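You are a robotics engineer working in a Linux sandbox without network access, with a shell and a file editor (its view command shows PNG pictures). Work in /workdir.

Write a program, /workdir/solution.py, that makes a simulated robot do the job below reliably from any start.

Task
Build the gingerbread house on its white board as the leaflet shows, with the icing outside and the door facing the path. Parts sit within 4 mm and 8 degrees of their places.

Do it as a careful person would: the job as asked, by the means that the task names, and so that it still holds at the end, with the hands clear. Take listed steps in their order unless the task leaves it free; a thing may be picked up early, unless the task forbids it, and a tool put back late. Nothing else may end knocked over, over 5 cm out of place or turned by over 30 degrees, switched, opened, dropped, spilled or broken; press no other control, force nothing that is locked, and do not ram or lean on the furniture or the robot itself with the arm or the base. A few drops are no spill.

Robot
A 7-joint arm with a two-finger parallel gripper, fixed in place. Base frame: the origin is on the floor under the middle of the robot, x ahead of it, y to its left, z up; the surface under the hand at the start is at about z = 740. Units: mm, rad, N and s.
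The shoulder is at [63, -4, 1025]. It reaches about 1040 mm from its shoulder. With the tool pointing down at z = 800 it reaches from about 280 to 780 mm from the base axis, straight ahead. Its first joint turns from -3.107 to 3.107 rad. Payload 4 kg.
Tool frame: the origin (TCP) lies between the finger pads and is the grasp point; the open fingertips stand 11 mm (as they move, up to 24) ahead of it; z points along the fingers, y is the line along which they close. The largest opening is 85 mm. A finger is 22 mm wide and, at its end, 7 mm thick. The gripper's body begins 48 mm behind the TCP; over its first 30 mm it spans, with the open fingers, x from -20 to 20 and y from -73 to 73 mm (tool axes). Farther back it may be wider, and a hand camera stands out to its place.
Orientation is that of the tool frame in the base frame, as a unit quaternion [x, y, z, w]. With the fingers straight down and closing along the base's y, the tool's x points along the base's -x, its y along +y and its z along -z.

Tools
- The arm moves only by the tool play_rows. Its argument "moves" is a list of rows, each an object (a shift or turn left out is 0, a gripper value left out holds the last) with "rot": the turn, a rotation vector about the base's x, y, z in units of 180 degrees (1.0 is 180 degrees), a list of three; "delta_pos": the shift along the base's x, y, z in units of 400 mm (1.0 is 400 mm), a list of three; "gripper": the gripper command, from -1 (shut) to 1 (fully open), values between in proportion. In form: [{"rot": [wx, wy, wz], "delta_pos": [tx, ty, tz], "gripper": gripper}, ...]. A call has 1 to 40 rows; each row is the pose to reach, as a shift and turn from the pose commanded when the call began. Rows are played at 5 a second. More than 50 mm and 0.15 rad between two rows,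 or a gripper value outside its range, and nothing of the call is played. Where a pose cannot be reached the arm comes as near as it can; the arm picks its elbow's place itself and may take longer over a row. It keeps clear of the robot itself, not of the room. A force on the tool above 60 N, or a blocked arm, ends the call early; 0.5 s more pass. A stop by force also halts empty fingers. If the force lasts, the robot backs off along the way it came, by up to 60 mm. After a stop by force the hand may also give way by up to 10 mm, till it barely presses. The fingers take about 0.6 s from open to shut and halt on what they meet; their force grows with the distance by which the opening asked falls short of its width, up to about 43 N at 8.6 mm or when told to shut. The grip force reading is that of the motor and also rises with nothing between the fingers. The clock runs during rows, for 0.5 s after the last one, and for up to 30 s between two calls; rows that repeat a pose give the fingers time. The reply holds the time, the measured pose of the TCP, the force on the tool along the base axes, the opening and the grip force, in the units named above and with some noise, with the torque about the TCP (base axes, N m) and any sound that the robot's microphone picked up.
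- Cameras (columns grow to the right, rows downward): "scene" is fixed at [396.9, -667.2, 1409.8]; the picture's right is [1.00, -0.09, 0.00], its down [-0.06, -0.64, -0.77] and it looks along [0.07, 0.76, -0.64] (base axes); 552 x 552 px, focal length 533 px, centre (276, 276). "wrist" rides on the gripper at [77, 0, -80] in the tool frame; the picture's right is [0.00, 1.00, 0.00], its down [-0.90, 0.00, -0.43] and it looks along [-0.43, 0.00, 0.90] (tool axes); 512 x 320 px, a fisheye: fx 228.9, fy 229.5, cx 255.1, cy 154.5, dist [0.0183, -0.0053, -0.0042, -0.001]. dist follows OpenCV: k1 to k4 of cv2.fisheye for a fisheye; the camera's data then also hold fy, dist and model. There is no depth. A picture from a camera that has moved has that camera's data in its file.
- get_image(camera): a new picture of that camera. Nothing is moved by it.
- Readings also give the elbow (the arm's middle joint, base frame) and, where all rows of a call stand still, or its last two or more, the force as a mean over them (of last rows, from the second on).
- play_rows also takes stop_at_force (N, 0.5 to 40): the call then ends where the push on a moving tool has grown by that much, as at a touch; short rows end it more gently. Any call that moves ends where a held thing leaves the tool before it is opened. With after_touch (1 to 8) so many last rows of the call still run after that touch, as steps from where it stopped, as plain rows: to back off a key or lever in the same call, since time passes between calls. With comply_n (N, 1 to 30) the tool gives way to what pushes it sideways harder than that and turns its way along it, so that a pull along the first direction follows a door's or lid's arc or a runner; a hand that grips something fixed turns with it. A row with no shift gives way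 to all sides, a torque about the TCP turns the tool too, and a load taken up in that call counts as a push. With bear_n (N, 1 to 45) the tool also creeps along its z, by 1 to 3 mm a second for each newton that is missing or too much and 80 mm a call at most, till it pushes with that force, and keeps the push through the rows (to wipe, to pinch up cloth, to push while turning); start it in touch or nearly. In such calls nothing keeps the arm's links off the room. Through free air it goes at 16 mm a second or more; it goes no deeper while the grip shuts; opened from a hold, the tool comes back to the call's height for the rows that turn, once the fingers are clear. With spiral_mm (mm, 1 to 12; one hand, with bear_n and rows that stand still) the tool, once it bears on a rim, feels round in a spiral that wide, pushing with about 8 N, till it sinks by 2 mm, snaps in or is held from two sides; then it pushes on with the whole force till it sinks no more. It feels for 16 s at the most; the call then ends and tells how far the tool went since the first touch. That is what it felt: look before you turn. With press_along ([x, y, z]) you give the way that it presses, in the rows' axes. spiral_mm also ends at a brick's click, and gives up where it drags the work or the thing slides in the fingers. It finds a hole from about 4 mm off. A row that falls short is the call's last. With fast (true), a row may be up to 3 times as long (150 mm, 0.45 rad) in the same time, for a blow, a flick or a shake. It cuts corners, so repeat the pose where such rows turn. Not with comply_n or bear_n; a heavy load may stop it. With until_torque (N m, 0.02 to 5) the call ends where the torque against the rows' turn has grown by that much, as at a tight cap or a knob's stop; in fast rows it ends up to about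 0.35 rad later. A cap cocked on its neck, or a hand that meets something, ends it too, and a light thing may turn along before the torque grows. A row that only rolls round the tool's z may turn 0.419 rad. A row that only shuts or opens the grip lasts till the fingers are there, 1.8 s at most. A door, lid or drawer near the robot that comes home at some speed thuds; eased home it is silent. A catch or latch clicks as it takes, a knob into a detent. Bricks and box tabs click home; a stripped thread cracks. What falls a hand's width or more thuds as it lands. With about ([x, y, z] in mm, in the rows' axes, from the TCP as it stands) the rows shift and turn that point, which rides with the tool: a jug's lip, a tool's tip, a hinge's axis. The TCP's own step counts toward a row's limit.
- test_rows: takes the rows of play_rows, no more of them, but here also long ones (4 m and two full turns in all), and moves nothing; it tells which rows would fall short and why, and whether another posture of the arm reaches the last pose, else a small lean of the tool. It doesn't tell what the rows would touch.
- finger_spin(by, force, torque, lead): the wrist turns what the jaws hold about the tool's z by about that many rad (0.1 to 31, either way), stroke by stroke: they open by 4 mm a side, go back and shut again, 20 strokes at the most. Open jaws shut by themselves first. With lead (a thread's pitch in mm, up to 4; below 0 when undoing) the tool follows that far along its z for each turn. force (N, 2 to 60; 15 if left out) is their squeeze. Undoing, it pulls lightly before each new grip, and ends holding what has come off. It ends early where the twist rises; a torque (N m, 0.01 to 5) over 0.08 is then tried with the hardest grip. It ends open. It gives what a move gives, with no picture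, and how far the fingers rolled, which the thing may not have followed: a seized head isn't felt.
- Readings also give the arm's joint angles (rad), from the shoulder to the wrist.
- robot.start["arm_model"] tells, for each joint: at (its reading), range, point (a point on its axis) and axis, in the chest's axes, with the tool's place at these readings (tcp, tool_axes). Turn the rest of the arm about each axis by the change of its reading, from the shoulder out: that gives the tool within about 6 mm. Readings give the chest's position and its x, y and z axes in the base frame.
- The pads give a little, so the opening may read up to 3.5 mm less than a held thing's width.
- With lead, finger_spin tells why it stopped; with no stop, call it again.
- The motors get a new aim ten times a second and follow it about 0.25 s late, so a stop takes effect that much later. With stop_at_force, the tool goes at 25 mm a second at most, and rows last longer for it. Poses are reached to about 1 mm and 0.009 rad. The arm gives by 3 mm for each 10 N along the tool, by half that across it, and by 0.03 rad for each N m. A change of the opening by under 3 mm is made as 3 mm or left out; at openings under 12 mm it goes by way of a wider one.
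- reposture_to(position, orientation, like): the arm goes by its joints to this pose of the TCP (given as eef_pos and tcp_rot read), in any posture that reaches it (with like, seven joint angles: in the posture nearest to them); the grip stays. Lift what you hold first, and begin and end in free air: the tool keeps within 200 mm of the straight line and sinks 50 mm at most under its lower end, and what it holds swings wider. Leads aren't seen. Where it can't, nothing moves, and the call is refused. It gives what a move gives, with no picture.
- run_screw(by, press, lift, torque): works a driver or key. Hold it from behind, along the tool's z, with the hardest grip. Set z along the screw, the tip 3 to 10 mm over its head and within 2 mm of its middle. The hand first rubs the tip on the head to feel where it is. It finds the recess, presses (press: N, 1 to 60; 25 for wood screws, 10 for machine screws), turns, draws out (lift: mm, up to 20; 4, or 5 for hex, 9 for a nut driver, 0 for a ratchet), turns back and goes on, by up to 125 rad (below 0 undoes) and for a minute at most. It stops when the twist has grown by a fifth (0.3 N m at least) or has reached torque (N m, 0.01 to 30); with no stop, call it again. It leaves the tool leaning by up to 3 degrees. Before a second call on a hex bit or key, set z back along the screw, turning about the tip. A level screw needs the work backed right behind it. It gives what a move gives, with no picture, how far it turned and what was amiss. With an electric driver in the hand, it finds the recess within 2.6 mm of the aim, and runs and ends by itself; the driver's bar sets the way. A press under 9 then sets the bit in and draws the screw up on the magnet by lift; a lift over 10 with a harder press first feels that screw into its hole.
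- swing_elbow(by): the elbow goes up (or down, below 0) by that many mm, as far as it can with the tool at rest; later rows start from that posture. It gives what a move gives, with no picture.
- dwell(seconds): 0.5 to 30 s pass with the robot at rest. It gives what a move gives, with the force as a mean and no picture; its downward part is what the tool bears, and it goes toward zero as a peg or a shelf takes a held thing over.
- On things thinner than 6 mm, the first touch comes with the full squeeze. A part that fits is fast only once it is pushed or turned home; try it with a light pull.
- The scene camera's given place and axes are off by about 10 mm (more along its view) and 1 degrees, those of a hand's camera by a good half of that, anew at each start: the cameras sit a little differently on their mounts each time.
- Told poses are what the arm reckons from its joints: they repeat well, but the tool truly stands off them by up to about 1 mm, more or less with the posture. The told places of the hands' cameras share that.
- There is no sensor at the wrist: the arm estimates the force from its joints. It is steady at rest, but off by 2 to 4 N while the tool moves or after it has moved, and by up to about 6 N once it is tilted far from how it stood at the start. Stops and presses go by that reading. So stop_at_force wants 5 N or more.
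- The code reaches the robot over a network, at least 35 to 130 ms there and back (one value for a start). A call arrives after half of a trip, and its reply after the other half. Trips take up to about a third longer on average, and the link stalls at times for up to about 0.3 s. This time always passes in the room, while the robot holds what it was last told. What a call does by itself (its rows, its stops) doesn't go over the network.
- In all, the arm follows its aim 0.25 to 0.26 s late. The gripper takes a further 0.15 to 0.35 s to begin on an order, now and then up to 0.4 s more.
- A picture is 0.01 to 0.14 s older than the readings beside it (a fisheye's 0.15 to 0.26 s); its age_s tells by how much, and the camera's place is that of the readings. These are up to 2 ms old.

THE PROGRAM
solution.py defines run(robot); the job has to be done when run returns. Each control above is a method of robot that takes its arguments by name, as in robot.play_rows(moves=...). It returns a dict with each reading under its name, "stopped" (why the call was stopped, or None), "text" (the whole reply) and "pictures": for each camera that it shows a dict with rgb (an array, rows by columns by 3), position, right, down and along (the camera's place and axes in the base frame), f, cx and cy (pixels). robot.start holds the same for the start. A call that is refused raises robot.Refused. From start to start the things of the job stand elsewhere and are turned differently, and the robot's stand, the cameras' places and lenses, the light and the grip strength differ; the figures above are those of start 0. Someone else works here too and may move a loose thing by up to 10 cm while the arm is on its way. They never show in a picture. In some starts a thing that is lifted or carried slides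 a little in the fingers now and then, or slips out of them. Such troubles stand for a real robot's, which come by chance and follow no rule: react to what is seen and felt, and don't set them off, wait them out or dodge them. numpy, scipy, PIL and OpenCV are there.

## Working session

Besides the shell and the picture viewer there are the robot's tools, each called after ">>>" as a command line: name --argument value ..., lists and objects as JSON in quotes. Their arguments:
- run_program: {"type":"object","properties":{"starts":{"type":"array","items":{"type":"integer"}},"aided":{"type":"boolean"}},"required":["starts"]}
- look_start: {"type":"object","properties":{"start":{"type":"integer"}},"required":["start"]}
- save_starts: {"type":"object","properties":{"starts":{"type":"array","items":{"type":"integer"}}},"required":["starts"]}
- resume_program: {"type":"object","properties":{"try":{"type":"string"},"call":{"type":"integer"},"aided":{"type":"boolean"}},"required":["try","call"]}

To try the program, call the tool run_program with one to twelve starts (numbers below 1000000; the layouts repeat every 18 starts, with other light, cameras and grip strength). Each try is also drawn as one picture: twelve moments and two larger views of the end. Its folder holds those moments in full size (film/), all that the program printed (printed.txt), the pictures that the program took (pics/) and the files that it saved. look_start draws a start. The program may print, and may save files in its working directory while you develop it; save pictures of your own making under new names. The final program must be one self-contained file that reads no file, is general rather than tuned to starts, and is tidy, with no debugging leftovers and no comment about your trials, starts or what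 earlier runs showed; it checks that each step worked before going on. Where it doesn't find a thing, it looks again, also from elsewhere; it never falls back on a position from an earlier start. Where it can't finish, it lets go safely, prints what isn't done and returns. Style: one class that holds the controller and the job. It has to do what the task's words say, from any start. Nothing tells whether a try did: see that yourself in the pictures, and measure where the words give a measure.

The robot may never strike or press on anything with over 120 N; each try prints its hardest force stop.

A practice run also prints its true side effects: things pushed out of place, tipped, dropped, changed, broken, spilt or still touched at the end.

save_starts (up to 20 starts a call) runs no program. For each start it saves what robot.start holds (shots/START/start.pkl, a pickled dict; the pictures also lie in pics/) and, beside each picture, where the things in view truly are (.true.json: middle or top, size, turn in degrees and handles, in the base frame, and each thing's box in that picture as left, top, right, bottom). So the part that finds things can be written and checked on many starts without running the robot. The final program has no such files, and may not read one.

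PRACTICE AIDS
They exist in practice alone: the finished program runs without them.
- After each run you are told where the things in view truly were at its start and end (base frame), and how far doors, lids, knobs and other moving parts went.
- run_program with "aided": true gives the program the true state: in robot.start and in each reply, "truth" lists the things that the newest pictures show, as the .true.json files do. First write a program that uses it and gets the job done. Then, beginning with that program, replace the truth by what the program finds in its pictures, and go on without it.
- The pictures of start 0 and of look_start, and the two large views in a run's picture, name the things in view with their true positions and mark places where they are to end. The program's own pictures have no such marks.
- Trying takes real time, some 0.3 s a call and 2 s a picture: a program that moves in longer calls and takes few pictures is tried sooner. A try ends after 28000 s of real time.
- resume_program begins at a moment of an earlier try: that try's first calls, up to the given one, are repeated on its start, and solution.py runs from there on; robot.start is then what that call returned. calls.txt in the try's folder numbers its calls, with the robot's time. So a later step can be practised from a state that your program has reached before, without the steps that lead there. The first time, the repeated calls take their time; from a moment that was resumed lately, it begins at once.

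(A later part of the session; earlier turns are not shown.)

```bash
cd /workdir && sed -n 800,1200p ginger.py
```

```text
    def review(self, pictures, part):
        """Finds how a part stands in its seat: it may lean, or not be right down."""
        self.choose(pictures, part, [part.seat @ upset for upset in [np.eye(4)] + part.upsets], part.play)
        if rise(part.seat, part.anchor) < -1.5:
            part.local = part.anchor = part.seat

    def present(self, part):
        """Tells whether the last picture, and one from the side, show a part at its seat."""
        pictures = [self.picture] + self.side_view()
        for other in self.family(part.parent)[1:]:
            self.review(pictures, other)
        share, likeness = self.fit([self.picture], [(part, part.play)], (5, 3, 2))[0], self.likeness(self.picture, part)
        self.say("present", part, share, likeness, offset(part.seat, part.local))
        points, colours, _ = self.probe(self.picture, part, False)
        column, row = project(self.picture, points[colours == RED]).round().astype(int).T
        part.local = part.anchor
        if share + likeness > 1 and (part.name != "stick" or self.picture.maps[row, column, RED].sum() > 20):
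            part.lost = None
        return part.lost is None

    def track(self, picture, thing, side=()):
        """Refines the pose of a loose thing and its parts; if the picture doesn't show it there, says so."""
        family = self.family(thing)
        before = [(kin.local, kin.anchor) for kin in family]
        if thing.name not in KINDS:
            thing.local = levelled(thing.local, (thing.local[2, 3] + TABLE + thing.height) / 2)
        share = self.fit([picture, *side], [(thing, self.spread(thing))], (8, 4, 2))[0]
        for part in family[1:] if share > 0.3 else []:
            anchor, upsets = part.anchor, [part.seat @ upset for upset in part.upsets]
            if self.misplaced(part) or self.support([picture], part, upsets) < 0.35:
                self.review([picture], part)
            if part.anchor is not anchor:
                share = self.fit([picture], [(thing, self.spread(thing))], (4, 2))[0]
        likeness = max(self.likeness(view, thing) for view in (picture, *side))
        self.say("track", thing, share, likeness, offset(before[0][0], thing.local))
        if (share > 0.5 or likeness > 0.93) and (likeness > 0.35 or share > 0.85) and share + likeness > 1.05:
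            return True
        for kin, poses in zip(family, before):
            kin.local, kin.anchor = poses
        return False

    def side_view(self):
        """A picture of the scene camera, lined up with the things on the table; none if that fails."""
        picture, eye = self.look("scene"), self.eyes["scene"]
        for spread, reaches in (([2, 2, 2, 0.1, 0.1, 0.1], (3, 2)), ([10, 10, 15, 1, 1, 1], (24, 14, 8, 4, 2, 2))):
            share = self.fit([picture], [(eye, spread)], reaches)[0]
            self.say("side", share, eye.local)
            if share > 0.62:
                return [picture]
            eye.local = np.eye(4)
        return []

    def check_hold(self, part):
        """Finds how a part lies in the fingers; it may have slid, and swung if it is held off its middle."""
        fall, spread = unit(-self.picture.tool[2, :3] * [1, 0, 1]), np.array(part.grasp.slack)
        self.pinch.local = pose(y=0.33 * max(self.reply["gripper_force"], 0) ** (2 / 3))
        pinch, pads = (self.pinch, [0, 1, 0, 0, 0, 0]), part.grasp.pads
        if part.lifted:
            lever = np.cross(placed(part.anchor, part.shape.centre) - pads[:3, 3], fall)[1]
            slides = [pose(*fall * length) @ pads @ pose(pitch=turn) @ np.linalg.inv(pads) @ part.anchor
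                      for length in (4, 8, 13, 19, 26) for turn in {0, 7 * np.sign(lever) * (abs(lever) > 15)}]
            before = np.linalg.inv(pads) @ part.anchor
            self.choose([self.picture] + self.side_view(), part, slides, spread + 0.5 * (spread > 0), pinch)
            slide = offset(pads, part.anchor @ np.linalg.inv(before))
            part.local = part.anchor = pads @ nudge(slide * (1 if part.name == "roof" else FLAT_SLIDE)) @ before
            spread[:3] = np.hypot(spread[:3] / 2, 1.5 * fall @ part.anchor[:3, :3])
        self.fit([self.picture], [(part, spread), pinch], (7, 4, 2) if part.name == "roof" else (5, 3, 2))

    def check(self, loose):
        """Takes a picture; tells whether a held part is still held, and a loose thing still in its place."""
        self.picture, part = self.look(), self.held()
        if part and self.reply["finger_gap"] < part.grasp.width - 3.3:
            self.say("dropped", part)
            part.lost = placed(self.where(part), part.shape.centre)
            part.parent = part.local = None
            return False
        unclear = loose and (loose.tumbled or loose is self.chimney
                             or (self.probe(self.picture, loose, False)[1] != PLAIN).sum() < 40)
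        found = loose is None or self.track(self.picture, loose, self.side_view() if unclear else [])
        if part:
            self.check_hold(part)
        return found

    def search(self, picture, thing, centre, span, doubt=1):
        """Looks for a loose thing in a picture, and puts it at the best place if that is sure."""
        before, trials, maps = thing.local, [], self.unexplained(picture, thing)
        for frame in self.candidates(picture, maps, thing, pose(z=TABLE + thing.height), centre, span, 6):
            thing.local, spread = frame, self.spread(thing)
            spread[2] = max(spread[2], doubt)
            share = self.fit([picture], [(thing, spread)], (7, 4, 2))[0]
            points, colours, weights = self.probe(picture, thing, True)
            column, row = np.clip(project(picture, points).round().astype(int), 0, np.array(maps.shape[1::-1]) - 1).T
            likeness = np.where(in_view(picture, project(picture, points)), maps[row, column, colours], 0.35) @ weights
            trials.append((share, likeness, thing.local))
        share, likeness, frame = max(trials, key=lambda trial: trial[0] + trial[1])
        self.say("search", thing, share, likeness, frame)
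        sure = min(share - SURE.get(thing.name, 0.6), likeness - 0.45) > max(0.6 - likeness, 0)
        thing.local = frame if sure else before
        return sure

    def say(self, *words):
        pass

    def hidden(self, part, camera):
        """The share of a part that other things hide from a camera."""
        points, behind = placed(self.where(part), part.shape.probes[::10]), False
        for thing in self.things:
            if thing is not part and self.where(thing) is not None:
                ends = placed(np.linalg.inv(self.where(thing)), np.vstack([camera[:3, 3], points]))
                behind |= cast(thing.shape, ends[0], ends[1:] - ends[0])[0] < 1
        return np.mean(behind)

    def viewpoint(self, spot, height, roll=None, subject=None):
        """Takes the wrist camera to where it sees a spot on the table, and a part there, from some height."""
        options, roll = [], self.reply["joint angles"][6] if roll is None else roll
        for yaw, tilt in itertools.product(range(0, 360, 15), (0, -15, -30, 15)):
            tool = pose(yaw=yaw) @ pose(pitch=tilt) @ DOWN
            camera = tool @ CAMERA
            tool[:3, 3] = np.r_[spot[:2], TABLE] + camera[:3, 2] * height / camera[2, 2] - camera[:3, 3]
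            if np.isfinite(strain(tool)) and (self.leaflet.local is not None or tool[0, 3] < 640):
                price = strain(tool) + 15 * abs(arm_joints(tool)[6] - roll) + abs(tilt + 10) / 2
                options.append((price + (150 * self.hidden(subject, tool @ CAMERA) if subject else 0), tool))
        points = self.obstacles()
        for _, tool in sorted(options, key=lambda option: option[0]):
            if self.room(tool, points, self.reply["finger_gap"], self.held()) > 30:
                return self.travel(tool)
        return False

    def find(self, thing, doubt=1):
        """Looks for a loose thing that isn't where it was thought to be: near there first, then all over."""
        if thing.tumbled:
            return self.rummage(thing, placed(thing.local, thing.shape.centre))
        stack = [other for other in self.roofs + [self.tray]
                 if other.parent is None and other.local is not None and not other.tumbled]

        def views():
            if thing.local is not None:
                yield thing.local[:2, 3], 330
            yield from ((np.array(spot), 400) for spot in SURVEY)
            before = thing.local
            if self.search(self.look("scene"), thing, np.array(SURVEY[0]), (350, 550), 12):
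                spot, thing.local = thing.local[:2, 3], before
                yield from ((spot, height) for height in (330, 250))

        for spot, height in views():
            self.viewpoint(spot, height)
            picture = self.look()
            group = [thing]
            if thing in stack:
                group = [other for other in stack if other is thing or not self.track(picture, other)]
            if thing in self.search_all(picture, group, spot, doubt):
                return picture
            if thing.local is not None and self.track(picture, thing):
                return picture
        if thing.name in KINDS and thing.local is not None:
            return self.rummage(thing, thing.local[:3, 3])
        raise RuntimeError(f"the {thing.name} is nowhere to be seen")

    def rummage(self, part, lost):
        """Looks for a part that may lie in any way, from two sides: where it was lost, and then elsewhere."""
        part.parent, part.tumbled = None, True
        for spot in [lost[:2]] + [np.array(spot) for spot in SURVEY]:
            part.local, roll = None, np.copysign(1.1, self.reply["joint angles"][6])
            pictures = [self.look() for side in (1, -1) if self.viewpoint(spot, 290, roll * side)]
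            for holder in (self.board, self.rack, self.tray) if pictures else ():
                self.track(pictures[-1], holder)
            if pictures and self.search_tumbled(pictures, self.side_view(), part, spot):
                return pictures[-1]
        raise RuntimeError(f"the {part.name} has fallen and is nowhere to be seen")

    def search_tumbled(self, pictures, side, part, spot):
        """Looks for a part in every attitude, and puts it at the pose that all the pictures bear out, if any."""
        turns = [pose(roll=roll) @ pose(yaw=spin) for roll in range(0, 181, 30)
                 for spin in np.arange(0, 360, 360 / max(4 * round(3 * np.sin(np.radians(roll))), 1))
                 if spin == 0 or part.name != "stick"]
        trials, freedom = [], np.r_[np.ones(5), part.name != "stick"]

        def weigh(frame):
            part.local = frame
            share = self.fit(pictures + side, [(part, 12 * freedom)], (10, 7, 4, 3, 2))[0]
            likeness = np.mean([self.likeness(other, part) for other in pictures])
            self.say("guess", part, share, likeness, self.clearance(part), part.local)
            return (share + likeness) * (-4 < self.clearance(part) < 5), share, part.local

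        for picture in pictures:
            others, guesses = [other for other in pictures + side if other is not picture], []
            maps = self.unexplained(picture, part)
            for rest in [resting(part.shape, turn, TABLE + 8) for turn in turns]:
                for part.local in self.candidates(picture, maps, part, rest, spot, (150, 150), 5):
                    share = self.fit([picture], [(part, 8 * freedom)], (6, 3, 2))[0]
                    guesses.append((share + self.likeness(picture, part), part.local))
            for _, part.local in sorted(guesses, key=lambda guess: -guess[0])[:12]:
                ray = unit(placed(part.local, part.shape.centre) - (picture.told @ picture.eye.local)[:3, 3])
                depths = []
                for part.local in [pose(*ray * step) @ part.local for step in range(-70, 41, 5)]:
                    depths.append((sum(self.likeness(other, part) for other in others), part.local))
                trials.append(weigh(max(depths, key=lambda entry: entry[0])[1]))
        best = max(trials, key=lambda trial: trial[0])[2]
        trials += [weigh(best @ pose(*step * sign)) for step in 7 * np.diag(freedom)[:5] for sign in (1, -1)]
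        merit, share, best = max(trials, key=lambda trial: trial[0])
        sure = min(share - 0.7, merit - 1.5) > (-0.08 if part.shape.radius > 55 else 0)
        best = max([best, best @ pose(yaw=180)], key=functools.partial(self.evidence, pictures, part))
        part.local = best if sure else None
        self.say("tumbled", part, part.local, merit, share)
        return sure

    def evidence(self, pictures, part, frame):
        """How many of a loose part's marks the pictures show where some pose has them, less those they don't."""
        part.local, evidence = frame, 0
        for marks in filter(None, (self.marks(picture, [part], 2) for picture in pictures)):
            met = (marks.merit * (np.abs(marks.spot) < marks.leeway[:, None])).max(1) > 0.2
            evidence += (met - 0.45) @ marks.trust
        self.say("iced", part, frame, evidence)
        return evidence

    def search_all(self, picture, things, spot, doubt):
        """Looks for things that may have been moved together, and returns those that were found."""
        before = [thing.local for thing in things]
        for thing in things:
            thing.local = None
        found = [thing for thing in things if self.search(picture, thing, spot, (280, 280), doubt)]
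        for thing, local in zip(things, before):
            if thing.local is None:
                thing.local = local
        return found

    def calibrate(self, overview):
        """Finds how the wrist camera really sits, from views of the board with the hand turned about."""
        eye = self.eyes["wrist"]
        for _ in range(4):
            pictures, middle = [overview], self.board.local[:2, 3]
            self.board.local = levelled(self.board.local, TABLE + self.board.height)
            side = np.sign(self.reply["joint angles"][6])
            for height, roll, shift in ((270, 1.8, (-30, 50)), (230, 0, (-60, 0)), (230, -1.8, (-30, -50))):
                if not self.viewpoint(middle + shift, height, roll * side):
                    continue
                pictures.append(self.look())
                others, self.things = self.things, [self.board]
                self.fit(pictures, [(eye, [5, 5, 8, 0.7, 0.7, 0.7]), (self.board, [10, 10, 0, 0, 0, 3])],
                         (20, 12, 6, 3, 2))
                shares = [self.fit([picture], [(eye, [0] * 6)], (2,))[0] for picture in pictures]
                self.things = others
                self.say("calibrate", eye, shares, eye.local, self.board.local)
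                if min(shares) < 0.65:
                    break
            else:
                if len(pictures) > 2:
                    return pictures
            eye.local = np.eye(4)
            overview = self.find(self.board, 12)
        raise RuntimeError("the wrist camera's views of the board don't agree")

    def survey(self):
        """Finds the board and the leaflet, calibrates the wrist camera, and then finds all the rest."""
        self.develop("wrist", self.robot.start["pictures"]["wrist"])
        self.eyes["wrist"].white = None
        overview = self.find(self.board, 12)
        if not self.search(overview, self.leaflet, np.array([820, 100]), (150, 300), 12):
            self.find(self.leaflet, 12)
        pictures = self.calibrate(overview)
        self.fit(pictures, [(self.leaflet, self.spread(self.leaflet))], (8, 4, 2))
        loose = self.roofs + [self.tray, self.chimney, self.rack]
        for spot in SURVEY[1:]:
            if self.viewpoint(spot, 400):
                pictures.append(self.look())
                for thing in loose:
                    if thing.local is None and (thing is self.rack) == (spot is SURVEY[2]):
                        self.search(pictures[-1], thing, np.array(spot), (330, 260))
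        for thing in loose:
            if thing.local is None:
                pictures.append(self.find(thing))
        eye = self.eyes["wrist"]
        self.fit(pictures, [(eye, [2, 2, 2, 0.4, 0.4, 0.4])]
                 + [(thing, self.spread(thing)) for thing in loose + [self.board]], (4, 3, 2))
        self.say("survey", eye.local)

    # Moving

    def note(self, reply):
        self.reply = reply
        self.hand.local = pose(*reply["eef_pos"] + self.bias)
        self.hand.local[:3, :3] = Rotation.from_quat(reply["tcp_rot"]).as_matrix()

    def play(self, poses, **guard):
        """Takes the tool through some poses; tells whether it got to the last one without a stop.

        A guarded move that ends bearing on something takes its push off again.
        """
        arrived = True
        for first in range(0, len(poses), 40):
            here, batch = self.hand.local, poses[first:first + 40]
            rows = [{"delta_pos": ((goal[:3, 3] - here[:3, 3]) / 400).tolist(),
                     "rot": (Rotation.from_matrix(goal[:3, :3] @ here[:3, :3].T).as_rotvec() / np.pi).tolist(),
                     "gripper": 2 * self.opening / 85 - 1} for goal in batch]
            self.note(self.robot.play_rows(moves=rows, **guard))
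            lag = offset(self.hand.local, batch[-1])
            if self.reply["stopped"] or not near(self.hand.local, batch[-1], 8, 3):
                self.say("short", self.reply["stopped"], self.reply["force"], lag)
                arrived = False
            if guard and not self.reply["stopped"] and np.linalg.norm(lag[:3]) > 2:
                self.say("relax", self.reply["force"], lag)
                self.play([self.hand.local @ nudge(-lag)] * 3)
            if not arrived:
                break
        return arrived

    def move(self, goal, step=20, **guard):
        return self.play(straight(self.hand.local, goal, step) + [goal], **guard)

    def lower(self):
        """Lowers the hand till it, or what it holds, touches something."""
        height = self.underside(self.hand.local, self.reply["finger_gap"], self.held()) - TABLE
        self.move(pose(z=-height) @ self.hand.local, 4, stop_at_force=6)

    def set_opening(self, opening):
        if opening != self.opening:
            self.opening = opening
            self.play([self.hand.local] * 6)

    def route(self, goal):
        """A clear way to a tool pose, high enough for things that get moved: across, and then down."""
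        start, points, gap, load = self.hand.local, self.obstacles(), self.reply["finger_gap"], self.held()
        ends = [(tool[:3, 3], self.room(tool, points, gap, load)) for tool in (start, goal)]
        floor = self.obstacles(self.leaflet)[:, 2].max(initial=TABLE) + 10
        if np.linalg.norm((goal - start)[:2, 3]) < 60:
            floor = TABLE

        def clear(poses, margin, growth):
            return all(self.room(tool, points, gap, load)
                       > min([margin] + [room - 2 + growth * np.linalg.norm(tool[:3, 3] - end) for end, room in ends])
                       for tool in poses[::4] + poses)

        def lifts(tool):
            found = []
            for lifted in [tool] + [raised(tool, height) for height in range(30, 241, 30)]:
                if found and (arm_joints(lifted) is None or not clear(straight(found[-1], lifted, 10), 3, 0)):
                    break
                found.append(lifted)
            return [(30 * k + 4 * max(floor - self.underside(lifted, gap, load), 0), found[:k + 1])
                    for k, lifted in enumerate(found) if arm_joints(lifted) is not None]

        pairs = sorted(itertools.product(lifts(start), lifts(goal)), key=lambda pair: pair[0][0] + pair[1][0])
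        for margin, drawn_in in itertools.product((22, 10), (0, 0.4, 0.8)):
            for (_, up), (_, down) in pairs:
                crossing = [arm_joints(up[-1]), arm_joints(down[-1])]
                crossing[0][6] = np.unwrap([self.reply["joint angles"][6], crossing[0][6]])[1]
                if drawn_in:
                    crossing.insert(1, np.mean(crossing, 0) + drawn_in * np.array([0, -0.8, 0, 0.8, 0, 0, 0]))
                if crossing[1][3] < 2.4 and clear(swing(crossing, 3), margin, margin / 100):
                    return [[tool for a, b in zip(leg[:-1], leg[1:]) for tool in straight(a, b, 36)]
                            for leg in (up + up[-1:] + swing(crossing), down[::-1])]
        return None

    def unwind(self):
        """Brings the arm, well above the table, back into the posture for which the ways are planned."""
        rest = pose(480, 0, 1050, yaw=90 if self.hand.local[1, 0] < 0 else -90) @ DOWN
        self.play(sum(self.route(rest) or [], []))
        if self.hand.local[2, 3] > 980:
            self.say("unwind", self.hand.local, self.reply["joint angles"])
            self.note(self.robot.reposture_to(
                position=rest[:3, 3].tolist(), orientation=Rotation.from_matrix(rest[:3, :3]).as_quat().tolist(),
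                like=arm_joints(rest).tolist()))

    def travel(self, goal, halt=False):
        """Goes to a tool pose, or with halt only as far as the last way down; tells whether it got there."""
        for attempt in range(3):
            if attempt == 2 or (self.reply["joint angles"][5] < 0 and not near(self.hand.local, goal, 200, 30)):
                self.unwind()
            legs = self.route(goal)
            if legs is None:
                self.say("no route", self.hand.local, goal)
                return False
            way = legs[0] if halt else legs[0] + legs[1]
            if self.play(way + way[-1:] * 2):
                return True
            if self.reply["stopped"]:
                return False
        return False

    def approach(self, loose, aim):
        """Comes down to a pose beside a loose thing in stages, and follows the thing in a picture at each."""
        for stage in range(4):
            arrived = self.travel(aim(), halt=stage == 0)
            if not self.check(loose) or not arrived:
                return False
            if near(self.hand.local, aim(), 4, 4):
                return True
        return False

    # Planning

    def grasps(self, part):
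        """Tool poses in the part's axes, each with its openings and a price for being awkward."""
        for (x, z, price), yaw, tilt in itertools.product(part.pivots, part.yaws, range(-60, 61, 10)):
            extra, ahead, price = 0, 0, price + abs(tilt) * 0.5 + tilt ** 2 / 100
            if part.name == "roof":
                ahead = 0.12 * tilt - 6.6 * np.sign(tilt)
                z = 9 + 11 * abs(np.sin(np.radians(tilt))) + part.depth * np.cos(np.radians(tilt))
                price += 12 * abs(np.cos(np.radians(yaw))) + 15 * (abs(tilt) > 40)
            if part.name == "chimney" and yaw % 180:
```

```bash
cd /workdir && sed -n 1200,1620p ginger.py
```

```text
            if part.name == "chimney" and yaw % 180:
                extra, price = 17, price + 15
            pads = pose(z=FINGERTIP - part.depth)
            yield SimpleNamespace(
                tool=pose(x, 0, z, yaw=yaw) @ pose(ahead, pitch=tilt) @ DOWN @ np.linalg.inv(pads), pads=pads,
                price=price, gap=part.gap + extra, grip=part.grip, width=part.width, release=part.width + 11 + extra,
                hover=part.hover, spare=part.spare, slack=part.slack, rim=False)

    def rim_grasps(self, part, source):
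        """Grasps for a part that lies: the fingers' lowest corners go down beside it, nearly to what it lies on."""
        tilts = [30, -30, 45, -45, 60, -60] + [0] * (part.name != "roof")
        for (y, z, axis, width, depth), side, tilt in itertools.product(part.rims, (1, -1), tilts):
            across = source[:3, axis] * side
            if abs(across[2]) < 0.6:
                down, tool = unit(across * across[2] - VERTICAL), pose(*placed(source, np.array([0, y, z])))
                tool[:3, :3] = np.c_[np.cross(across, down), across, down]
                corner = np.array([-11 * np.sign(tilt), 0, fingertip(width)])
                held = tool @ pose(z=depth, pitch=tilt) @ pose(*-corner)
                yield SimpleNamespace(
                    tool=np.linalg.inv(source) @ held, pads=pose(*offset(held, tool)[:3]), price=70 + abs(tilt) / 4,
                    gap=min(width + 22, 85), grip=width - 4 if part.grip else 0, width=width if part.grip else 7,
                    release=min(max(width + 11, 30), 85),
                    hover=70, spare=LIFT, slack=[0.8] * 5 + [0.8 * (part.name != "stick")], rim=True)

    def options(self, part, source, targets):
        """The grasps with which the arm can both take a part and set it at one of the targets, the easiest first."""
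        found = []
        for grasp in itertools.chain(self.grasps(part), self.rim_grasps(part, source) if source[2, 2] < 0.7 else ()):
            price = grasp.price + max(strain(above(source, z) @ grasp.tool) for z in (0, grasp.hover)) / 2
            for number, target in enumerate(targets if np.isfinite(price) else []):
                total = price + max(strain(above(target, z) @ grasp.tool) for z in (0, part.foot + 25))
                if np.isfinite(total):
                    roll = arm_joints(target @ grasp.tool)[6] - arm_joints(source @ grasp.tool)[6]
                    found.append(SimpleNamespace(**dict(vars(grasp), price=total + 1.5 * abs(roll), target=number)))
        return sorted(found, key=lambda grasp: grasp.price)

    def plan(self, part, targets, source=None):
        """The easiest such grasp that also keeps the hand off everything else, or None."""
        source, points = self.where(part) if source is None else source, self.obstacles(part)
        for grasp in self.options(part, source, targets):
            if all(self.room(above(frame, z) @ grasp.tool, points, gap) > 5 for z in (6 * grasp.rim, 20, 40)
                   for frame, gap in ((targets[grasp.target], grasp.release), (source, grasp.gap))):
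                return grasp
        return None

    def targets(self, part, holder, seat):
        return [self.where(holder) @ seat @ pose(yaw=turn) for turn in part.turns]

    def easiest(self, parts, places):
        """The part and place to go on with, a fallen part first, such that its twin has an easy way too."""
        prices = [[getattr(self.plan(part, self.targets(part, self.board, place)), "price", 500) for place in places]
                  for part in parts]
        order = min(itertools.permutations(range(len(parts))),
                    key=lambda order: sum(prices[i][j] for i, j in enumerate(order)))
        first = min(range(len(parts)), key=lambda i: (not parts[i].tumbled, prices[i][order[i]]))
        return parts[first], places[order[first]]

    def shifts(self, holder, part, place):
        """Poses of a holder, a little way off and clear of the other things, that bring a part within reach."""
        before, others, found = holder.local, self.obstacles(*self.family(holder)), []
        margin = min(8, gap_to(holder.shape, placed(np.linalg.inv(before), others)) - 1)
        for heading, length, turn in itertools.product(range(90, 271, 30), (20, 40), range(-20, 21, 10)):
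            holder.local = pose(*pose(yaw=heading)[:2, 0] * length) @ before @ pose(yaw=turn)
            if all(gap_to(holder.shape, placed(np.linalg.inv(frame), others)) > margin
                   for frame in straight(before, holder.local, 15)):
                for grasp in self.options(part, self.where(part), self.targets(part, self.board, place))[:1]:
                    found.append((grasp.price + abs(turn) / 2 + length / 5, holder.local))
        holder.local = before
        return [goal for _, goal in sorted(found, key=lambda entry: entry[0])]

    def free_spots(self, part):
        """Some spots that have room for a loose part: on the table near it, and on the tray."""
        def free(spots, *left_out):
            points = self.obstacles(part, *left_out)[:, :2]
            return [spot for spot in spots if np.linalg.norm(points - spot[:2], axis=1).min() > part.shape.radius + 8]

        table = free(np.array(box(range(440, 801, 30), range(-330, 481, 30), [TABLE])))
        table.sort(key=lambda spot: np.linalg.norm(spot - part.local[:3, 3]))
        return table[:30:5] + free(placed(self.tray.local, np.array(box([0], (-70, -25, 20), [0]))), self.tray)

    def stands(self, part):
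        """Seats in which a part can be gripped anew, in groups: free origins, then standing, then lying."""
        kind = [other for other in self.parts if other.name == part.name]
        origins = [self.origins[other.number] for other in kind if other.number in self.origins]
        yield [(holder, seat @ pose(yaw=yaw)) for holder, seat in origins for yaw in (0, 180)[:1 + part.tumbled]
               if not any(near(self.where(holder) @ seat, self.where(other), 20, 181) for other in kind)]
        if part.tumbled:
            spots = self.free_spots(part)
            for turns in (part.stands, part.lies):
                yield [(None, pose(*spot, yaw=yaw) @ resting(part.shape, turn, 0))
                       for spot, yaw, turn in itertools.product(spots, range(0, 360, 45), turns)]

    def pinches(self, part, source):
        """Ways to get a finger under a fallen part's edge, the easiest first: the open and the shut hand's pose."""
        others, own, found = self.obstacles(part), placed(source, part.shape.cloud), []
        for edge, angle, skew, spin in itertools.product(part.edges, range(0, 41, 10), range(-50, 51, 25), (0, 180)):
            under = edge @ pose(pitch=180 * ((source @ edge)[2, 2] > 0))
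            hand = pose(yaw=skew) @ pose(y=-12, roll=-90) @ pose(yaw=spin)
            entry = under @ pose(z=3.5, roll=angle) @ pose(z=3 - PINCH / 2) @ hand
            inward = [source @ entry @ pose(z=-back) for back in (0, 15, 30, 45)]
            upward = [pose(z=height) @ inward[0] for height in (15, 40, 65, 90)]
            price = max(map(strain, (inward[0], inward[-1], upward[-1]))) + angle + abs(skew) / 2
            if (np.isfinite(price) and self.room(inward[0], own, PINCH) > 1.5
                    and all(self.room(tool, others, PINCH) > 3 for tool in inward + upward)):
                found.append(SimpleNamespace(price=price, edge=edge, entry=entry, tool=under @ hand, width=7,
                                             pads=np.eye(4), slack=[2, 2, 0.3, 0.5, 0.5, 2]))
        return sorted(found, key=lambda pinch: pinch.price)

    def landing(self, part, pinch):
        """A tool pose at which a pinched part stands on its far edge, icing up, and the hand can draw back; or None."""
        points, found = self.obstacles(part), []
        load = SimpleNamespace(shape=part.shape, local=np.linalg.inv(pinch.tool))
        for spot, yaw, slope in itertools.product(self.free_spots(part), range(0, 360, 30), (25, 33, 45)):
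            lean = resting(part.shape, pose(roll=-slope) @ np.linalg.inv(pinch.edge), 0)
            tool = pose(*spot, yaw=yaw) @ lean @ pinch.tool
            way = [tool, tool @ pose(z=-45), pose(z=15) @ tool, pose(z=40) @ tool]
            found.append((max(map(strain, way)) + slope + np.linalg.norm(spot[:2]) / 6, way))
        for price, way in sorted(found, key=lambda entry: entry[0]):
            if (np.isfinite(price) and all(self.room(tool, points, 46) > 5 for tool in way[:2])
                    and all(self.room(tool, points, 7, load) > 12 for tool in way[2:])):
                return way[0]
        return None

    # Handling

    def reach(self, part, grasp):
        """Brings the open fingers round a part; if it wasn't where it was thought to be, finds it anew."""
        self.set_opening(grasp.gap)
        loose = part.parent or part
        if self.approach(loose, lambda: above(self.where(part), grasp.hover) @ grasp.tool):
            if part.parent:
                self.review([self.picture], part)
                self.fit([self.picture], [(part, part.play)], (5, 3, 2))
            tool, clear = (above(self.where(part), height) @ grasp.tool for height in (0, grasp.hover))
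            if self.move(clear) and self.move(tool, 5, stop_at_force=8) and self.check(loose):
                if near(tool, self.where(part) @ grasp.tool, 3, 4):
                    return True
            self.move(clear, 8)
        self.find(loose)
        return False

    def grip(self, part, grasp):
        """Closes the fingers on a part, and sets it straight if it leans; tells whether it is in them."""
        if not self.reach(part, grasp):
            return False
        if part.name == "roof" and not grasp.rim:
            self.set_opening(23)
            frame, self.opening = self.where(part), grasp.grip
            self.play([frame @ pose(z=1.2 * k) @ grasp.tool for k in range(2, 8)])
            part.local = part.local @ pose(z=offset(frame, self.hand.local @ np.linalg.inv(grasp.tool))[2] - 2)
        self.set_opening(grasp.grip)
        if part.parent and self.misplaced(part) and rise(part.seat, part.anchor) < 3.5:
            self.move(self.where(part.parent) @ part.seat @ grasp.tool, 1.5, stop_at_force=15)
            part.local = part.seat
        pinch = grasp.tool @ grasp.pads
        error = offset(pinch, np.linalg.inv(self.where(part)) @ self.hand.local @ grasp.pads)
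        self.say("gripped", part, self.reply["finger_gap"], self.reply["gripper_force"], error)
        error *= [1, 0, 1, 1, 1, 1] if grasp.rim or part.name in ("roof", "stick") else FLAT_SLIDE
        part.parent, part.grasp, part.lifted = self.hand, grasp, False
        part.local = part.anchor = grasp.pads @ np.linalg.inv(pinch @ nudge(error))
        self.check(None)
        part.anchor, part.lifted = part.local, True
        return part.parent is self.hand

    def take(self, part, grasp, origin):
        """Lifts a part clear of its origin; one that slides too far in the fingers is set down again."""
        if not self.grip(part, grasp):
            return False
        source = self.where(origin[0]) @ origin[1]
        self.move(pose(*way_up(source) * LIFT) @ self.hand.local, 8)
        if not self.check(None):
            return False
        if part.name == "roof" or grasp.rim:
            part.anchor = part.local
        if rise(source, self.where(part)) > LIFT - grasp.spare:
            return True
        if self.sink(part, *origin) or self.put(part, *origin):
            self.release(part, *origin)
        return False

    def over(self, part, holder, seat, height, aside=0):
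        """The tool pose that has the held part some height short of a seat."""
        return above(self.where(holder) @ pose(y=-aside) @ seat, height) @ np.linalg.inv(part.local)

    def sink(self, part, holder, seat):
        """Lowers a held part into a seat, and stirs it if it catches on the rim; tells whether it is home."""
        def short():
            return rise(self.where(holder) @ seat, self.where(part))

        for radius in (1, 1.8, None):
            self.move(self.over(part, holder, seat, -1), 1.5, stop_at_force=9)
            if short() > 2.5 or part.name == "stick":
                self.check(holder)
            if part.parent is not self.hand:
                return False
            self.say("sunk", part, offset(self.where(holder) @ seat, self.where(part)), self.reply["force"])
            if short() < 2.5 or short() > part.foot + 2 or radius is None or holder is None:
                return short() < (2.5 if radius and holder else 6)
            circle = arc(0, 0, radius, 0, 720, 17, squash=0.7)
            self.play([self.over(part, holder, seat @ pose(x, y), short() - 1.5 - 0.2 * k)
                       for k, (x, y) in enumerate(circle)], stop_at_force=16)

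    def put(self, part, holder, seat, aside=0):
        """Brings a held part home into a seat, aiming a little to either side if need be; tells whether it is there."""
        for seat in [seat @ pose(y=side * part.play[1]) for side in (0, 1.5, -1.5, 0)]:
            aim = functools.partial(self.over, part, holder, seat, part.foot + 25, aside)
            if not self.approach(holder, aim):
                if part.parent is not self.hand or holder is None or not self.route(aim()):
                    return False
                self.find(holder)
                continue
            if holder is self.board and part.name in ("wall", "door gable", "roof") and any(
                    self.misplaced(other) for other in self.family(holder)[1:]):
                return False
            self.move(self.over(part, holder, seat, part.foot + 25), 1.5)
            if self.move(self.over(part, holder, seat, part.foot + 4), 4, stop_at_force=8) and self.check(holder):
                self.say("entry", part, offset(self.where(holder) @ seat, self.where(part)))
                self.move(self.over(part, holder, seat, part.foot + 3), 1.5)
                if self.sink(part, holder, seat):
                    return True
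            if part.parent is not self.hand:
                return False
            self.move(self.over(part, holder, seat, part.foot + 25), 8)
        return False

    def release(self, part, holder, seat):
        """Lets go of a part in its seat, backs off and looks whether it has stayed there."""
        part.lost = placed(self.where(part), part.shape.centre)
        self.settle(part, holder, seat)
        clear = pose(*way_up(self.where(part)) * part.grasp.hover) @ self.hand.local
        self.set_opening(part.grasp.release)
        self.move(clear, 10)
        if not (self.check(part.parent or part) and (part.parent is None or self.present(part))):
            self.recover(part, [(holder, seat)])

    def recover(self, part, seats):
        """Looks for a part that has left the fingers: in these seats, and then wherever it may have fallen."""
        self.set_opening(max(self.opening, part.gap))
        for holder, seat in sorted(seats, key=lambda s: np.linalg.norm((self.where(s[0]) @ s[1])[:3, 3] - part.lost)):
            self.settle(part, holder, seat)
            if part.parent:
                if not (self.viewpoint(self.where(part)[:2, 3], 280, subject=part) and self.check(holder)):
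                    self.picture = self.find(holder)
                if self.present(part):
                    return
        self.rummage(part, part.lost)

    def shift(self, holder, part, place):
        """Slides a holder a little, by a part that stands in it, to bring a part or its place within reach."""
        handles = [other for other in self.parts
                   if holder and other.parent is holder and other.name in ("wall", "door gable", "window gable")]
        for goal in self.shifts(holder, part, place) if handles and not holder.shifted else []:
            plans = [(self.plan(handle, [goal @ handle.seat]), handle) for handle in handles]
            plans = sorted((entry for entry in plans if entry[0]), key=lambda entry: entry[0].price)
            for grasp, handle in plans[:1]:
                self.say("shift", holder, holder.local, goal, handle, grasp.price)
                if self.grip(handle, grasp):
                    way = straight(self.hand.local, goal @ np.linalg.inv(holder.local) @ self.hand.local, 2.5, 1)
                    self.play(way + way[-1:], stop_at_force=25)
                    holder.local, holder.shifted = self.where(handle) @ np.linalg.inv(handle.seat), True
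                    self.release(handle, holder, handle.seat)
                return True
        return False

    def carry(self, part, grasp, holder, seat, aside=0):
        """One try at taking a part to a seat; if that fails, the part is left where it came from."""
        self.say("carry", part, grasp.price, grasp.tool, self.where(holder) @ seat)
        origin = (part.parent, part.seat) if part.parent else (None, part.local)
        if part.name == "roof" and not part.tumbled:
            origin = self.tray, np.linalg.inv(self.tray.local) @ part.local
        self.origins.setdefault(part.number, origin)
        seats = [origin]
        if self.take(part, grasp, origin):
            seats.insert(0, (holder, seat @ pose(yaw=part.turns[grasp.target])))
            for (holder, seat), side_step in zip(seats, (aside, 0)):
                if part.parent is self.hand and self.put(part, holder, seat, side_step):
                    self.release(part, holder, seat)
        if part.parent is self.hand:
            raise RuntimeError(f"the {part.name} goes neither into its place nor back")
        if part.local is None:
            self.recover(part, seats)

    def relay(self, part, place):
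        """Moves a part to a seat from which the arm gets on better with it; tells whether there is one."""
        goals = self.targets(part, self.board, place)
        for rank, seats in enumerate(self.stands(part)):
            frames, ways = [self.where(holder) @ seat for holder, seat in seats], []
            for frame, (holder, seat) in zip(frames, seats):
                grasp = self.plan(part, [frame])
                onward = grasp and (self.plan(part, goals, frame) or next(iter(self.pinches(part, frame)), None))
                if onward or (grasp and rank == 0):
                    ways.append((grasp.price + getattr(onward, "price", 500), grasp, holder, seat))
            if ways:
                self.carry(part, *min(ways, key=lambda way: way[0])[1:])
                return True
            goals += frames[:16]
        return False

    def lay_flat(self, part):
        """Pinches a fallen part by an edge and lays it down icing up; tells whether there is a way to do that."""
        for pinch in self.pinches(part, part.local)[:12] if part.parent is None else []:
            landing = self.landing(part, pinch)
            if landing is not None:
                self.say("lay_flat", part, pinch.price, part.local, part.local @ pinch.entry, landing)
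                if self.pinch_up(part, pinch):
                    self.set_down(part, landing)
                self.rummage(part, part.lost)
                return True
        return False

    def pinch_up(self, part, pinch):
        """Slips a finger under a part's edge, shuts and lifts it; tells whether it has come along."""
        part.lost = placed(part.local, part.shape.centre)
        self.set_opening(PINCH)
        if not self.approach(part, lambda: part.local @ pinch.entry @ pose(z=-45)):
            return False
        if not self.move(part.local @ pinch.entry, 4, stop_at_force=8):
            self.move(self.hand.local @ pose(z=-45), 8)
            return False
        self.set_opening(0)
        self.say("pinched", self.reply["finger_gap"], self.reply["force"])
        self.move(pose(z=90) @ self.hand.local, 5)
        self.say("lifted", self.reply["finger_gap"], self.reply["force"])
        part.parent, part.grasp, part.lifted = self.hand, pinch, False
        part.local = part.anchor = np.linalg.inv(pinch.tool)
        return self.check(None)

    def set_down(self, part, landing):
        """Sets a pinched part on its far edge, and draws the lower finger out from under it."""
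        self.approach(None, lambda: pose(z=40) @ landing)
        if part.parent is self.hand:
            self.lower()
            self.set_opening(46)
            part.lost = placed(self.where(part), part.shape.centre)
            self.move(self.hand.local @ pose(z=-45), 5, stop_at_force=10)

    # The job

    def install(self, part, place, aside):
        """One try at taking a part to its place, or at bringing the two within the arm's reach."""
        grasp = self.plan(part, self.targets(part, self.board, place))
        if grasp:
            self.carry(part, grasp, self.board, place, aside)
        elif not (self.shift(part.parent, part, place) or self.lay_flat(part) or self.relay(part, place)
                  or self.shift(self.board, part, place)):
            raise RuntimeError(f"the arm can't take the {part.name} to its place")

    def straighten(self):
        """Sets right the parts on the board that lean or aren't right down."""
        for _ in range(3):
            for part in self.family(self.board)[1:]:
                grasp = self.misplaced(part) and self.plan(part, [self.board.local @ part.seat])
                if grasp:
                    self.say("straighten", part, offset(part.seat, part.anchor), grasp.price)
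                    if self.grip(part, grasp):
                        if rise(self.board.local @ part.seat, self.where(part)) > 3.5:
                            self.move(self.over(part, self.board, part.seat, part.foot + 3), 1.5, stop_at_force=15)
                            self.sink(part, self.board, part.seat)
                        self.release(part, self.board, part.seat)
                    elif part.local is None:
                        self.recover(part, [(self.board, part.seat)])

    def carry_out(self, name, places, aside):
        """Does one step of the leaflet."""
        for _ in range(7 * len(places) + 1):
            self.straighten()
            kind = [part for part in self.parts if part.name == name]
            taken = [part.seat[:3, 3] for part in kind if part.parent is self.board]
            free = [place for place in places if not any(np.allclose(place[:3, 3], spot) for spot in taken)]
            if not free:
                return
            self.install(*self.easiest([part for part in kind if part.parent is not self.board], free), aside)
        raise RuntimeError(f"the {name} doesn't get to its place")

    def inspect(self):
        """Looks the house over from above and from the side; tells whether all is as it should be."""
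        if not (self.viewpoint(placed(self.board.local, np.array([0, -30, 0])), 300) and self.check(self.board)):
            self.picture = self.find(self.board)
        pictures, doubtful = [self.picture] + self.side_view(), []
        for part in self.parts:
            self.review(pictures, part)
            share = self.support(pictures, part, [part.seat @ pose(*step) for step in 10 * np.eye(3)])
            self.say("inspect", part, share)
            if share < 0.4 and part.name in ("roof", "chimney", "tree", "stick"):
                doubtful.append(part)
        for part in doubtful:
            part.lost = placed(self.where(part), part.shape.centre)
            self.recover(part, [(self.board, part.seat)])
        return not self.undone()

    def undone(self):
        return [part.name for part in self.parts
                if part.parent is not self.board or part.lost is not None or self.misplaced(part)]

    def let_go(self):
        """Sets a held part down on whatever is under it, and takes the hand up."""
        part = self.held()
        if part:
            self.lower()
            self.set_opening(part.gap + 17)
            part.parent = part.local = None
        self.move(raised(self.hand.local, max(1000 - self.hand.local[2, 3], 30)), 15, stop_at_force=15)

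    def build(self):
        try:
            if self.rack.local is None:
                self.survey()
            for _ in range(3):
                for step in STEPS:
                    self.carry_out(*step)
                if self.inspect():
                    break
        except Exception as reason:
            print(f"Stopped: {reason}.")
            self.let_go()
        print("Not done: " + ", ".join(self.undone()) + "." if self.undone() else "The house is built.")


def run(robot):
    HouseBuilder(robot).build()
```

```bash
cd /workdir && cat dbg.py && cat t50.py && cat t52.py && cat t53.py && ls runs | tail -12 && grep -h "SABOTAGE\|tumbled\|lay_flat\|Stopped" runs/034_start*/dev.txt | head -60
```

```text
import pickle,glob,sys
from ginger import *
import ginger
from truth import *
np.set_printoptions(suppress=True,precision=2,linewidth=200)
def p6(T): return np.r_[T[:3,3],Rotation.from_matrix(T[:3,:3]).as_euler('xyz',degrees=True)]
def o6(x): return np.r_[x[:3],np.degrees(x[3:])]
def draw(m,pic,things=None,s=3,crop=None,reach=2):
    im=np.clip(pic.rgb[...,::-1]*200,0,255).astype(np.uint8); im=cv2.resize(im,None,fx=s,fy=s,interpolation=cv2.INTER_CUBIC)
    if things is None: things=[t for t in m.things if m.where(t) is not None]
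    k=m.marks(pic,things,reach) if things else None
    if k is not None:
        met=(k.merit*(np.abs(k.spot)<1)).max(1)>0.2
        for p,tr,ok in zip(k.pixels,k.trust,met):
            cv2.circle(im,tuple((((p+.5)*s-.5)*16).astype(int)),int(16*1.2),(255,0,0) if not ok else (0,255,255) if tr<1 else (0,200,0),-1,cv2.LINE_AA,4)
    if crop: im=im[int(crop[1]*s):int(crop[3]*s),int(crop[0]*s):int(crop[2]*s)]
    return im
def sheet(ims,nc,name='v/a.png'):
    H=max(i.shape[0] for i in ims);W=max(i.shape[1] for i in ims)
    ims=[np.pad(i,((0,H-i.shape[0]),(0,W-i.shape[1]),(0,0))) for i in ims]
    while len(ims)%nc: ims.append(ims[0]*0)
    cv2.imwrite(name,np.vstack([np.hstack(ims[i:i+nc]) for i in range(0,len(ims),nc)]))
class R: pass
class Q(HouseBuilder):
    def say(s,*w):
        o=[]
        for x in w:
            if isinstance(x,SimpleNamespace): o.append(x.name)
            elif isinstance(x,np.ndarray) and x.shape==(4,4): o.append(str(p6(x)))
            elif isinstance(x,np.ndarray) and x.shape==(6,): o.append(str(o6(x)))
            elif isinstance(x,float): o.append(f'{x:.2f}')
            elif isinstance(x,list): o.append(str(np.array(x)))
            else: o.append(str(x))
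        print('  ',*o)
def blank(s=0):
    r=R(); r.start=pickle.load(open(f'/workdir/shots/{s}/start.pkl','rb')); return Q(r)
def world(s,truth=True):
    m=blank(s); T=layout(s)
    if truth:
        for t in m.things:
            if t.parent is None and t.name in T: t.local=T[t.name].pop(0)
    m.p0={k:m.develop(k,v) for k,v in m.robot.start['pictures'].items()}
    return m
def load(run,start=None):
    return pickle.load(open(glob.glob(f"/workdir/runs/{run:03d}_start{start if start is not None else chr(42)}/log.pkl")[0],"rb"))
def restore(m,e,state=True):
    m.note(e['reply'])
    th,eyes,mount=e['state'][:3]
    if state:
        for t,(p,l) in zip(m.things,th):
            t.parent=None if p is None else m.hand if p==-1 else m.things[p]; t.local=l
        for k,(l,w) in eyes.items(): m.eyes[k].local=l; m.eyes[k].white=w
    if state and len(e['state'])>5:
        m.bias=mount.copy()
        for t,(t.seat,t.anchor) in zip(m.things,e['state'][5]): pass
    elif state:
        for t in m.things: t.seat=t.anchor=t.local
    if state and len(e['state'])>3: m.pinch.local,m.opening=e['state'][3:5]
    return m.develop(e['camera'],e['data'])
def show(run,start,idx,nc=2,s=2,over=True,crop=None):
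    L=load(run,start); m=blank(0); ims=[]
    for i in idx:
        p=restore(m,L[i]); ims.append(draw(m,p,None if over else [],s=s,crop=crop)); cv2.putText(ims[-1],str(i),(5,25),0,.8,(0,255,255),2)
    sheet(ims,nc)
if __name__=='__main__':
    a=sys.argv; idx=[int(x) for x in a[3].split(',')]
    show(int(a[1]),int(a[2]),idx,nc=2 if len(idx)<=4 else 3,s=2 if len(idx)<=4 else 1.25,over=len(a)<5)
import sys,pickle,time,glob
from ginger import *
np.set_printoptions(suppress=True,precision=1,linewidth=200)
def p6(T): return np.r_[T[:3,3],Rotation.from_matrix(T[:3,:3]).as_euler('xyz',degrees=True)]
class R: pass
def load(run,i):
    e=pickle.load(open(f'runs/{run}/log.pkl','rb'))[i] if isinstance(i,int) else i
    r=R(); r.start=dict(e['reply']); b=HouseBuilder(r)
    th,eyes,b.bias,b.pinch.local,b.opening,more,orig=e['state']
    b.origins={k:(None if h is None else b.things[h],l) for k,(h,l) in orig.items()}
    for t,(p,l),(t.seat,t.anchor) in zip(b.things,th,more): t.parent=None if p is None else b.hand if p==-1 else b.things[p]; t.local=l
    for k,(l,w) in eyes.items(): b.eyes[k].local=l; b.eyes[k].white=w
    return b
if __name__=='__main__':
  rng=np.random.default_rng(0)
  for f in sorted(glob.glob('runs/032_start*/log.pkl')):
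    L=pickle.load(open(f,'rb')); run=f.split('/')[1]
    for which in (10,11):
        e=[e for e in L if e['state'][0][which][0]==-1 and e['tag']=='put']
        if not e: continue
        b=load(run,e[-1]); part=b.things[which]
        side=np.sign((np.linalg.inv(b.board.local)@b.where(part))[0,3])
        out=[]
        for turn in (pose(roll=180-21.9),pose(roll=180+21.9),pose(roll=180,pitch=13.8),pose(roll=180,pitch=-13.8)):
            part.parent=None; part.tumbled=True
            part.local=levelled(b.board.local,0)@pose(side*185,18,yaw=90+rng.uniform(-15,15))@resting(part.shape,turn,TABLE)
            t=time.time(); ps=b.pinches(part); l=next((p for p in ps if b.landing(part,p) is not None),None)
            out.append(f'{len(ps)}/{l and round(l.price)} c={b.clearance(part):.0f} ({time.time()-t:.0f}s)')
        print(run,which,part.local[:2,3],out,flush=True)
    del L
from t50 import *
import re
for st in (0,1,2,3,4,5,7,8):
    L=pickle.load(open(f'runs/034_start{st}/log.pkl','rb'))
    txt=open(f'runs/034_start{st}/dev.txt').read().split('\n')
    idx=0; seen=0
    for k,l in enumerate(txt):
        if l.startswith('#'): idx=int(l[1:].split()[0])
        m=re.match(r'\s+tumbled roof \[(.*?)\]',l)
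        if m and seen<2:
            seen+=1
            b=load(f'034_start{st}',L[idx]); P=pose(*map(float,m[1].split()))
            part=[r for r in b.roofs if r.local is None][0]; part.local=P; part.tumbled=True; part.parent=None
            if P[2,2]>0: continue
            ps=b.pinches(part); l=next((p for p in ps if b.landing(part,p) is not None),None)
            tr=min((t for t in L[idx]['truth'] if 'roof' in t['name'] and 'rack' not in t['name']),key=lambda t:np.linalg.norm(t['centre']-P[:3,3]),default=None)
            print(st,idx,p6(P),'on board',p6(np.linalg.inv(b.board.local)@P),len(ps),l and round(l.price),'true',tr and (placed(P,part.shape.centre)-tr['centre'],tr['tilt']),'tilt',round(np.degrees(np.arccos(P[2,2]))),flush=True)
    del L
from t50 import *
import re
from truth import NAMES
SH={'window gable':gable_shape(False),'door gable':gable_shape(True),'wall':wall_shape(),'tree':tree_shape(),'roof':roof_shape(),'chimney':chimney_shape(),'stick':stick_shape()}
rows=[]
for f in sorted(glob.glob('runs/02[4-9]*/dev.txt')+glob.glob('runs/03*/dev.txt')):
    txt=open(f).read()
    if 'guess' not in txt: continue
    try: L=pickle.load(open(f.replace('dev.txt','log.pkl'),'rb'))
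    except Exception: continue
    idx=0; cur=[]
    for l in txt.split('\n'):
        if l.startswith('#'): idx=int(l[1:].split()[0])
        m=re.match(r'\s+guess ([a-z ]+) (\S+) (\S+) (\S+) \[(.*?)\]',l)
        if m:
            n=m[1]; P=pose(*map(float,m[5].split())); c=placed(P,SH[n].centre)
            ts=[t for e in L[max(idx-1,0):idx+2] for t in e['truth'] or [] if NAMES.get(t['name'])==n]
            if not ts: continue
            t=min(ts,key=lambda t:np.linalg.norm(c-t['centre']))
            cur.append((float(m[2]),float(m[3]),float(m[4]),np.linalg.norm(c-t['centre']),abs(t['tilt']-np.degrees(np.arccos(np.clip(P[2,2],-1,1))))))
        if 'tumbled' in l and cur:
            ok=[c for c in cur if -4<c[2]<5]
            best=max(ok,key=lambda c:c[0]+c[1],default=None)
            wrong=max([c for c in ok if c[3]>20],key=lambda c:c[0]+c[1],default=None)
            if 'None' in l or wrong and wrong[0]+wrong[1]>1.25: print(f[5:16],idx,n,'None' if 'None' in l else 'ok','best',best and np.array(best).round(2).tolist(),'wrong',wrong and np.array(wrong).round(2).tolist())
            cur=[]
    del L
033_start70
033_start71
033_start72
033_start73
034_start0
034_start1
034_start2
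034_start3
034_start4
034_start5
034_start7
034_start8
   SABOTAGE over roof 33.92
   tumbled roof [ 429.44   44.18  764.49 -160.06   -2.14  -24.36] [1.83 1.83 1.86 1.86 1.86 1.86]
   SABOTAGE over roof 30.51
   tumbled roof None []
   tumbled roof [ 456.     74.62  801.63 -145.66    0.99  -34.52] [1.68 1.71]
Stopped: the arm can't take the roof to its place.
   SABOTAGE over roof 22.47
   tumbled roof None []
   tumbled roof [ 523.6    23.11  761.49 -167.17    2.5     0.67] [1.66 1.67 1.67]
   SABOTAGE over roof 24.61
   tumbled roof [447.5  302.94 762.24 161.    -2.24   5.79] [1.59 1.59 1.62 1.65 1.65 1.65]
Stopped: the arm can't take the roof to its place.
   SABOTAGE over roof 23.20
   tumbled roof [ 587.04  258.    779.28 -125.74    0.34 -164.85] [1.51]
   SABOTAGE over roof 37.09
   tumbled roof [641.51  64.42 802.94  74.53  -0.02  16.33] [1.73 1.73 1.73]
   lay_flat roof 10.00 [ 587.04  258.    779.28 -125.74    0.34 -164.85] [ 615.57  239.94  827.49 -154.26   -0.34   15.15] [748.57 503.1  797.18 123.     0.    90.  ]
   tumbled roof [787.31 478.68 740.7   -0.93  -0.33 -91.84] [1.75 1.75 1.75 1.75]
Stopped: the roof doesn't get to its place.
   SABOTAGE over roof 25.88
   tumbled roof [ 627.78  247.1   763.84 -163.88    3.98  165.99] [1.63 1.63 1.65 1.65 1.65]
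   SABOTAGE over roof 19.09
   tumbled roof None []
   tumbled roof None []
   tumbled roof None []
   tumbled roof None []
Stopped: the roof has fallen and is nowhere to be seen.
   SABOTAGE over roof 39.84
   tumbled roof [559.17 -19.59 798.44  63.93  -0.01 -10.69] [1.6 1.6]
   SABOTAGE over roof 23.27
   tumbled roof [ 589.68  182.35  779.2  -126.07   -0.33  170.62] [1.6  1.63 1.63 1.67 1.67 1.71]
   lay_flat roof 9.14 [ 589.68  182.35  779.2  -126.07   -0.33  170.62] [506.7  182.07 808.82 -90.57 -53.93 -98.92] [ 760.32 -180.74  849.96  135.      0.     60.  ]
   tumbled roof [ 589.19  181.9   778.45 -125.19    0.12  170.63] [1.59 1.59 1.68 1.69 1.7  1.72]
   lay_flat roof 8.92 [ 589.19  181.9   778.45 -125.19    0.12  170.63] [506.05 182.08 807.63 -89.8  -54.81 -99.53] [722.09 511.48 807.41 115.     0.    90.  ]
   tumbled roof [ 589.65  182.13  778.68 -125.82    0.06  170.66] [1.65 1.66 1.67 1.72 1.72 1.73]
   lay_flat roof 8.96 [ 589.65  182.13  778.68 -125.82    0.06  170.66] [506.49 181.94 807.79 -89.9  -54.18 -99.42] [722.09 511.48 807.41 115.     0.    90.  ]
   tumbled roof [589.37 181.91 778.84 125.12   0.07  -9.39] [1.65 1.68 1.7  1.71 1.71 1.72]
   lay_flat roof 9.00 [589.37 181.91 778.84 125.12   0.07  -9.39] [506.33 182.15 808.31 -90.13 -54.88 -99.29] [722.09 511.88 807.41 115.     0.    90.  ]
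   tumbled roof [589.55 181.88 778.67 125.02  -0.04  -9.49] [1.64 1.65 1.67 1.74 1.76 1.76]
   lay_flat roof 8.81 [589.55 181.88 778.67 125.02  -0.04  -9.49] [506.47 182.31 808.   -89.93 -54.98 -99.54] [722.09 511.88 807.41 115.     0.    90.  ]
   tumbled roof [ 589.43  182.07  778.15 -125.3     0.16  170.62] [1.63 1.69 1.69 1.69 1.7  1.7 ]
   lay_flat roof 8.81 [ 589.43  182.07  778.15 -125.3     0.16  170.62] [506.27 182.22 807.25 -89.73 -54.7  -99.6 ] [722.09 511.48 807.41 115.     0.    90.  ]
   tumbled roof [589.12 182.41 780.2  127.32  -0.14  -9.13] [1.67 1.68 1.68 1.69 1.69 1.7 ]
   lay_flat roof 9.37 [589.12 182.41 780.2  127.32  -0.14  -9.13] [505.8  181.18 808.83 -89.77 -52.68 -99.31] [722.09 511.88 807.41 115.     0.    90.  ]
   tumbled roof [589.27 181.66 778.75 125.3   -0.08  -9.4 ] [1.67 1.68 1.7  1.73 1.73 1.74]
   lay_flat roof 8.96 [589.27 181.66 778.75 125.3   -0.08  -9.4 ] [506.14 181.83 807.96 -89.86 -54.7  -99.52] [722.09 511.88 807.41 115.     0.    90.  ]
   tumbled roof [ 589.44  181.85  778.24 -124.84    0.15  170.63] [1.6  1.61 1.65 1.66 1.68 1.71]
   lay_flat roof 8.84 [ 589.44  181.85  778.24 -124.84    0.15  170.63] [506.31 182.21 807.46 -89.74 -55.16 -99.58] [722.09 511.48 807.41 115.     0.    90.  ]
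   tumbled roof [589.66 181.94 778.53 125.03  -0.1   -9.45] [1.58 1.69 1.69 1.69 1.69 1.7 ]
   lay_flat roof 8.78 [589.66 181.94 778.53 125.03  -0.1   -9.45] [506.55 182.32 807.77 -89.82 -54.97 -99.59] [722.09 511.88 807.41 115.     0.    90.  ]
   tumbled roof [589.73 181.89 778.49 125.06  -0.14  -9.43] [1.73 1.73 1.73 1.73 1.73 1.74]
   lay_flat roof 8.79 [589.73 181.89 778.49 125.06  -0.14  -9.43] [506.59 182.22 807.67 -89.76 -54.93 -99.63] [722.09 511.88 807.41 115.     0.    90.  ]
   tumbled roof [ 589.64  182.11  778.29 -125.22    0.17  170.56] [1.59 1.6  1.6  1.63 1.68 1.7 ]
Stopped: the roof doesn't get to its place.
   SABOTAGE over roof 39.02
   tumbled roof [ 504.51   87.48  764.7  -159.5    -0.95  -59.9 ] [1.77 1.87 1.87 1.87 1.87 1.87]
   SABOTAGE over roof 31.87
   tumbled roof None []
   tumbled roof None []
   tumbled roof None []
```

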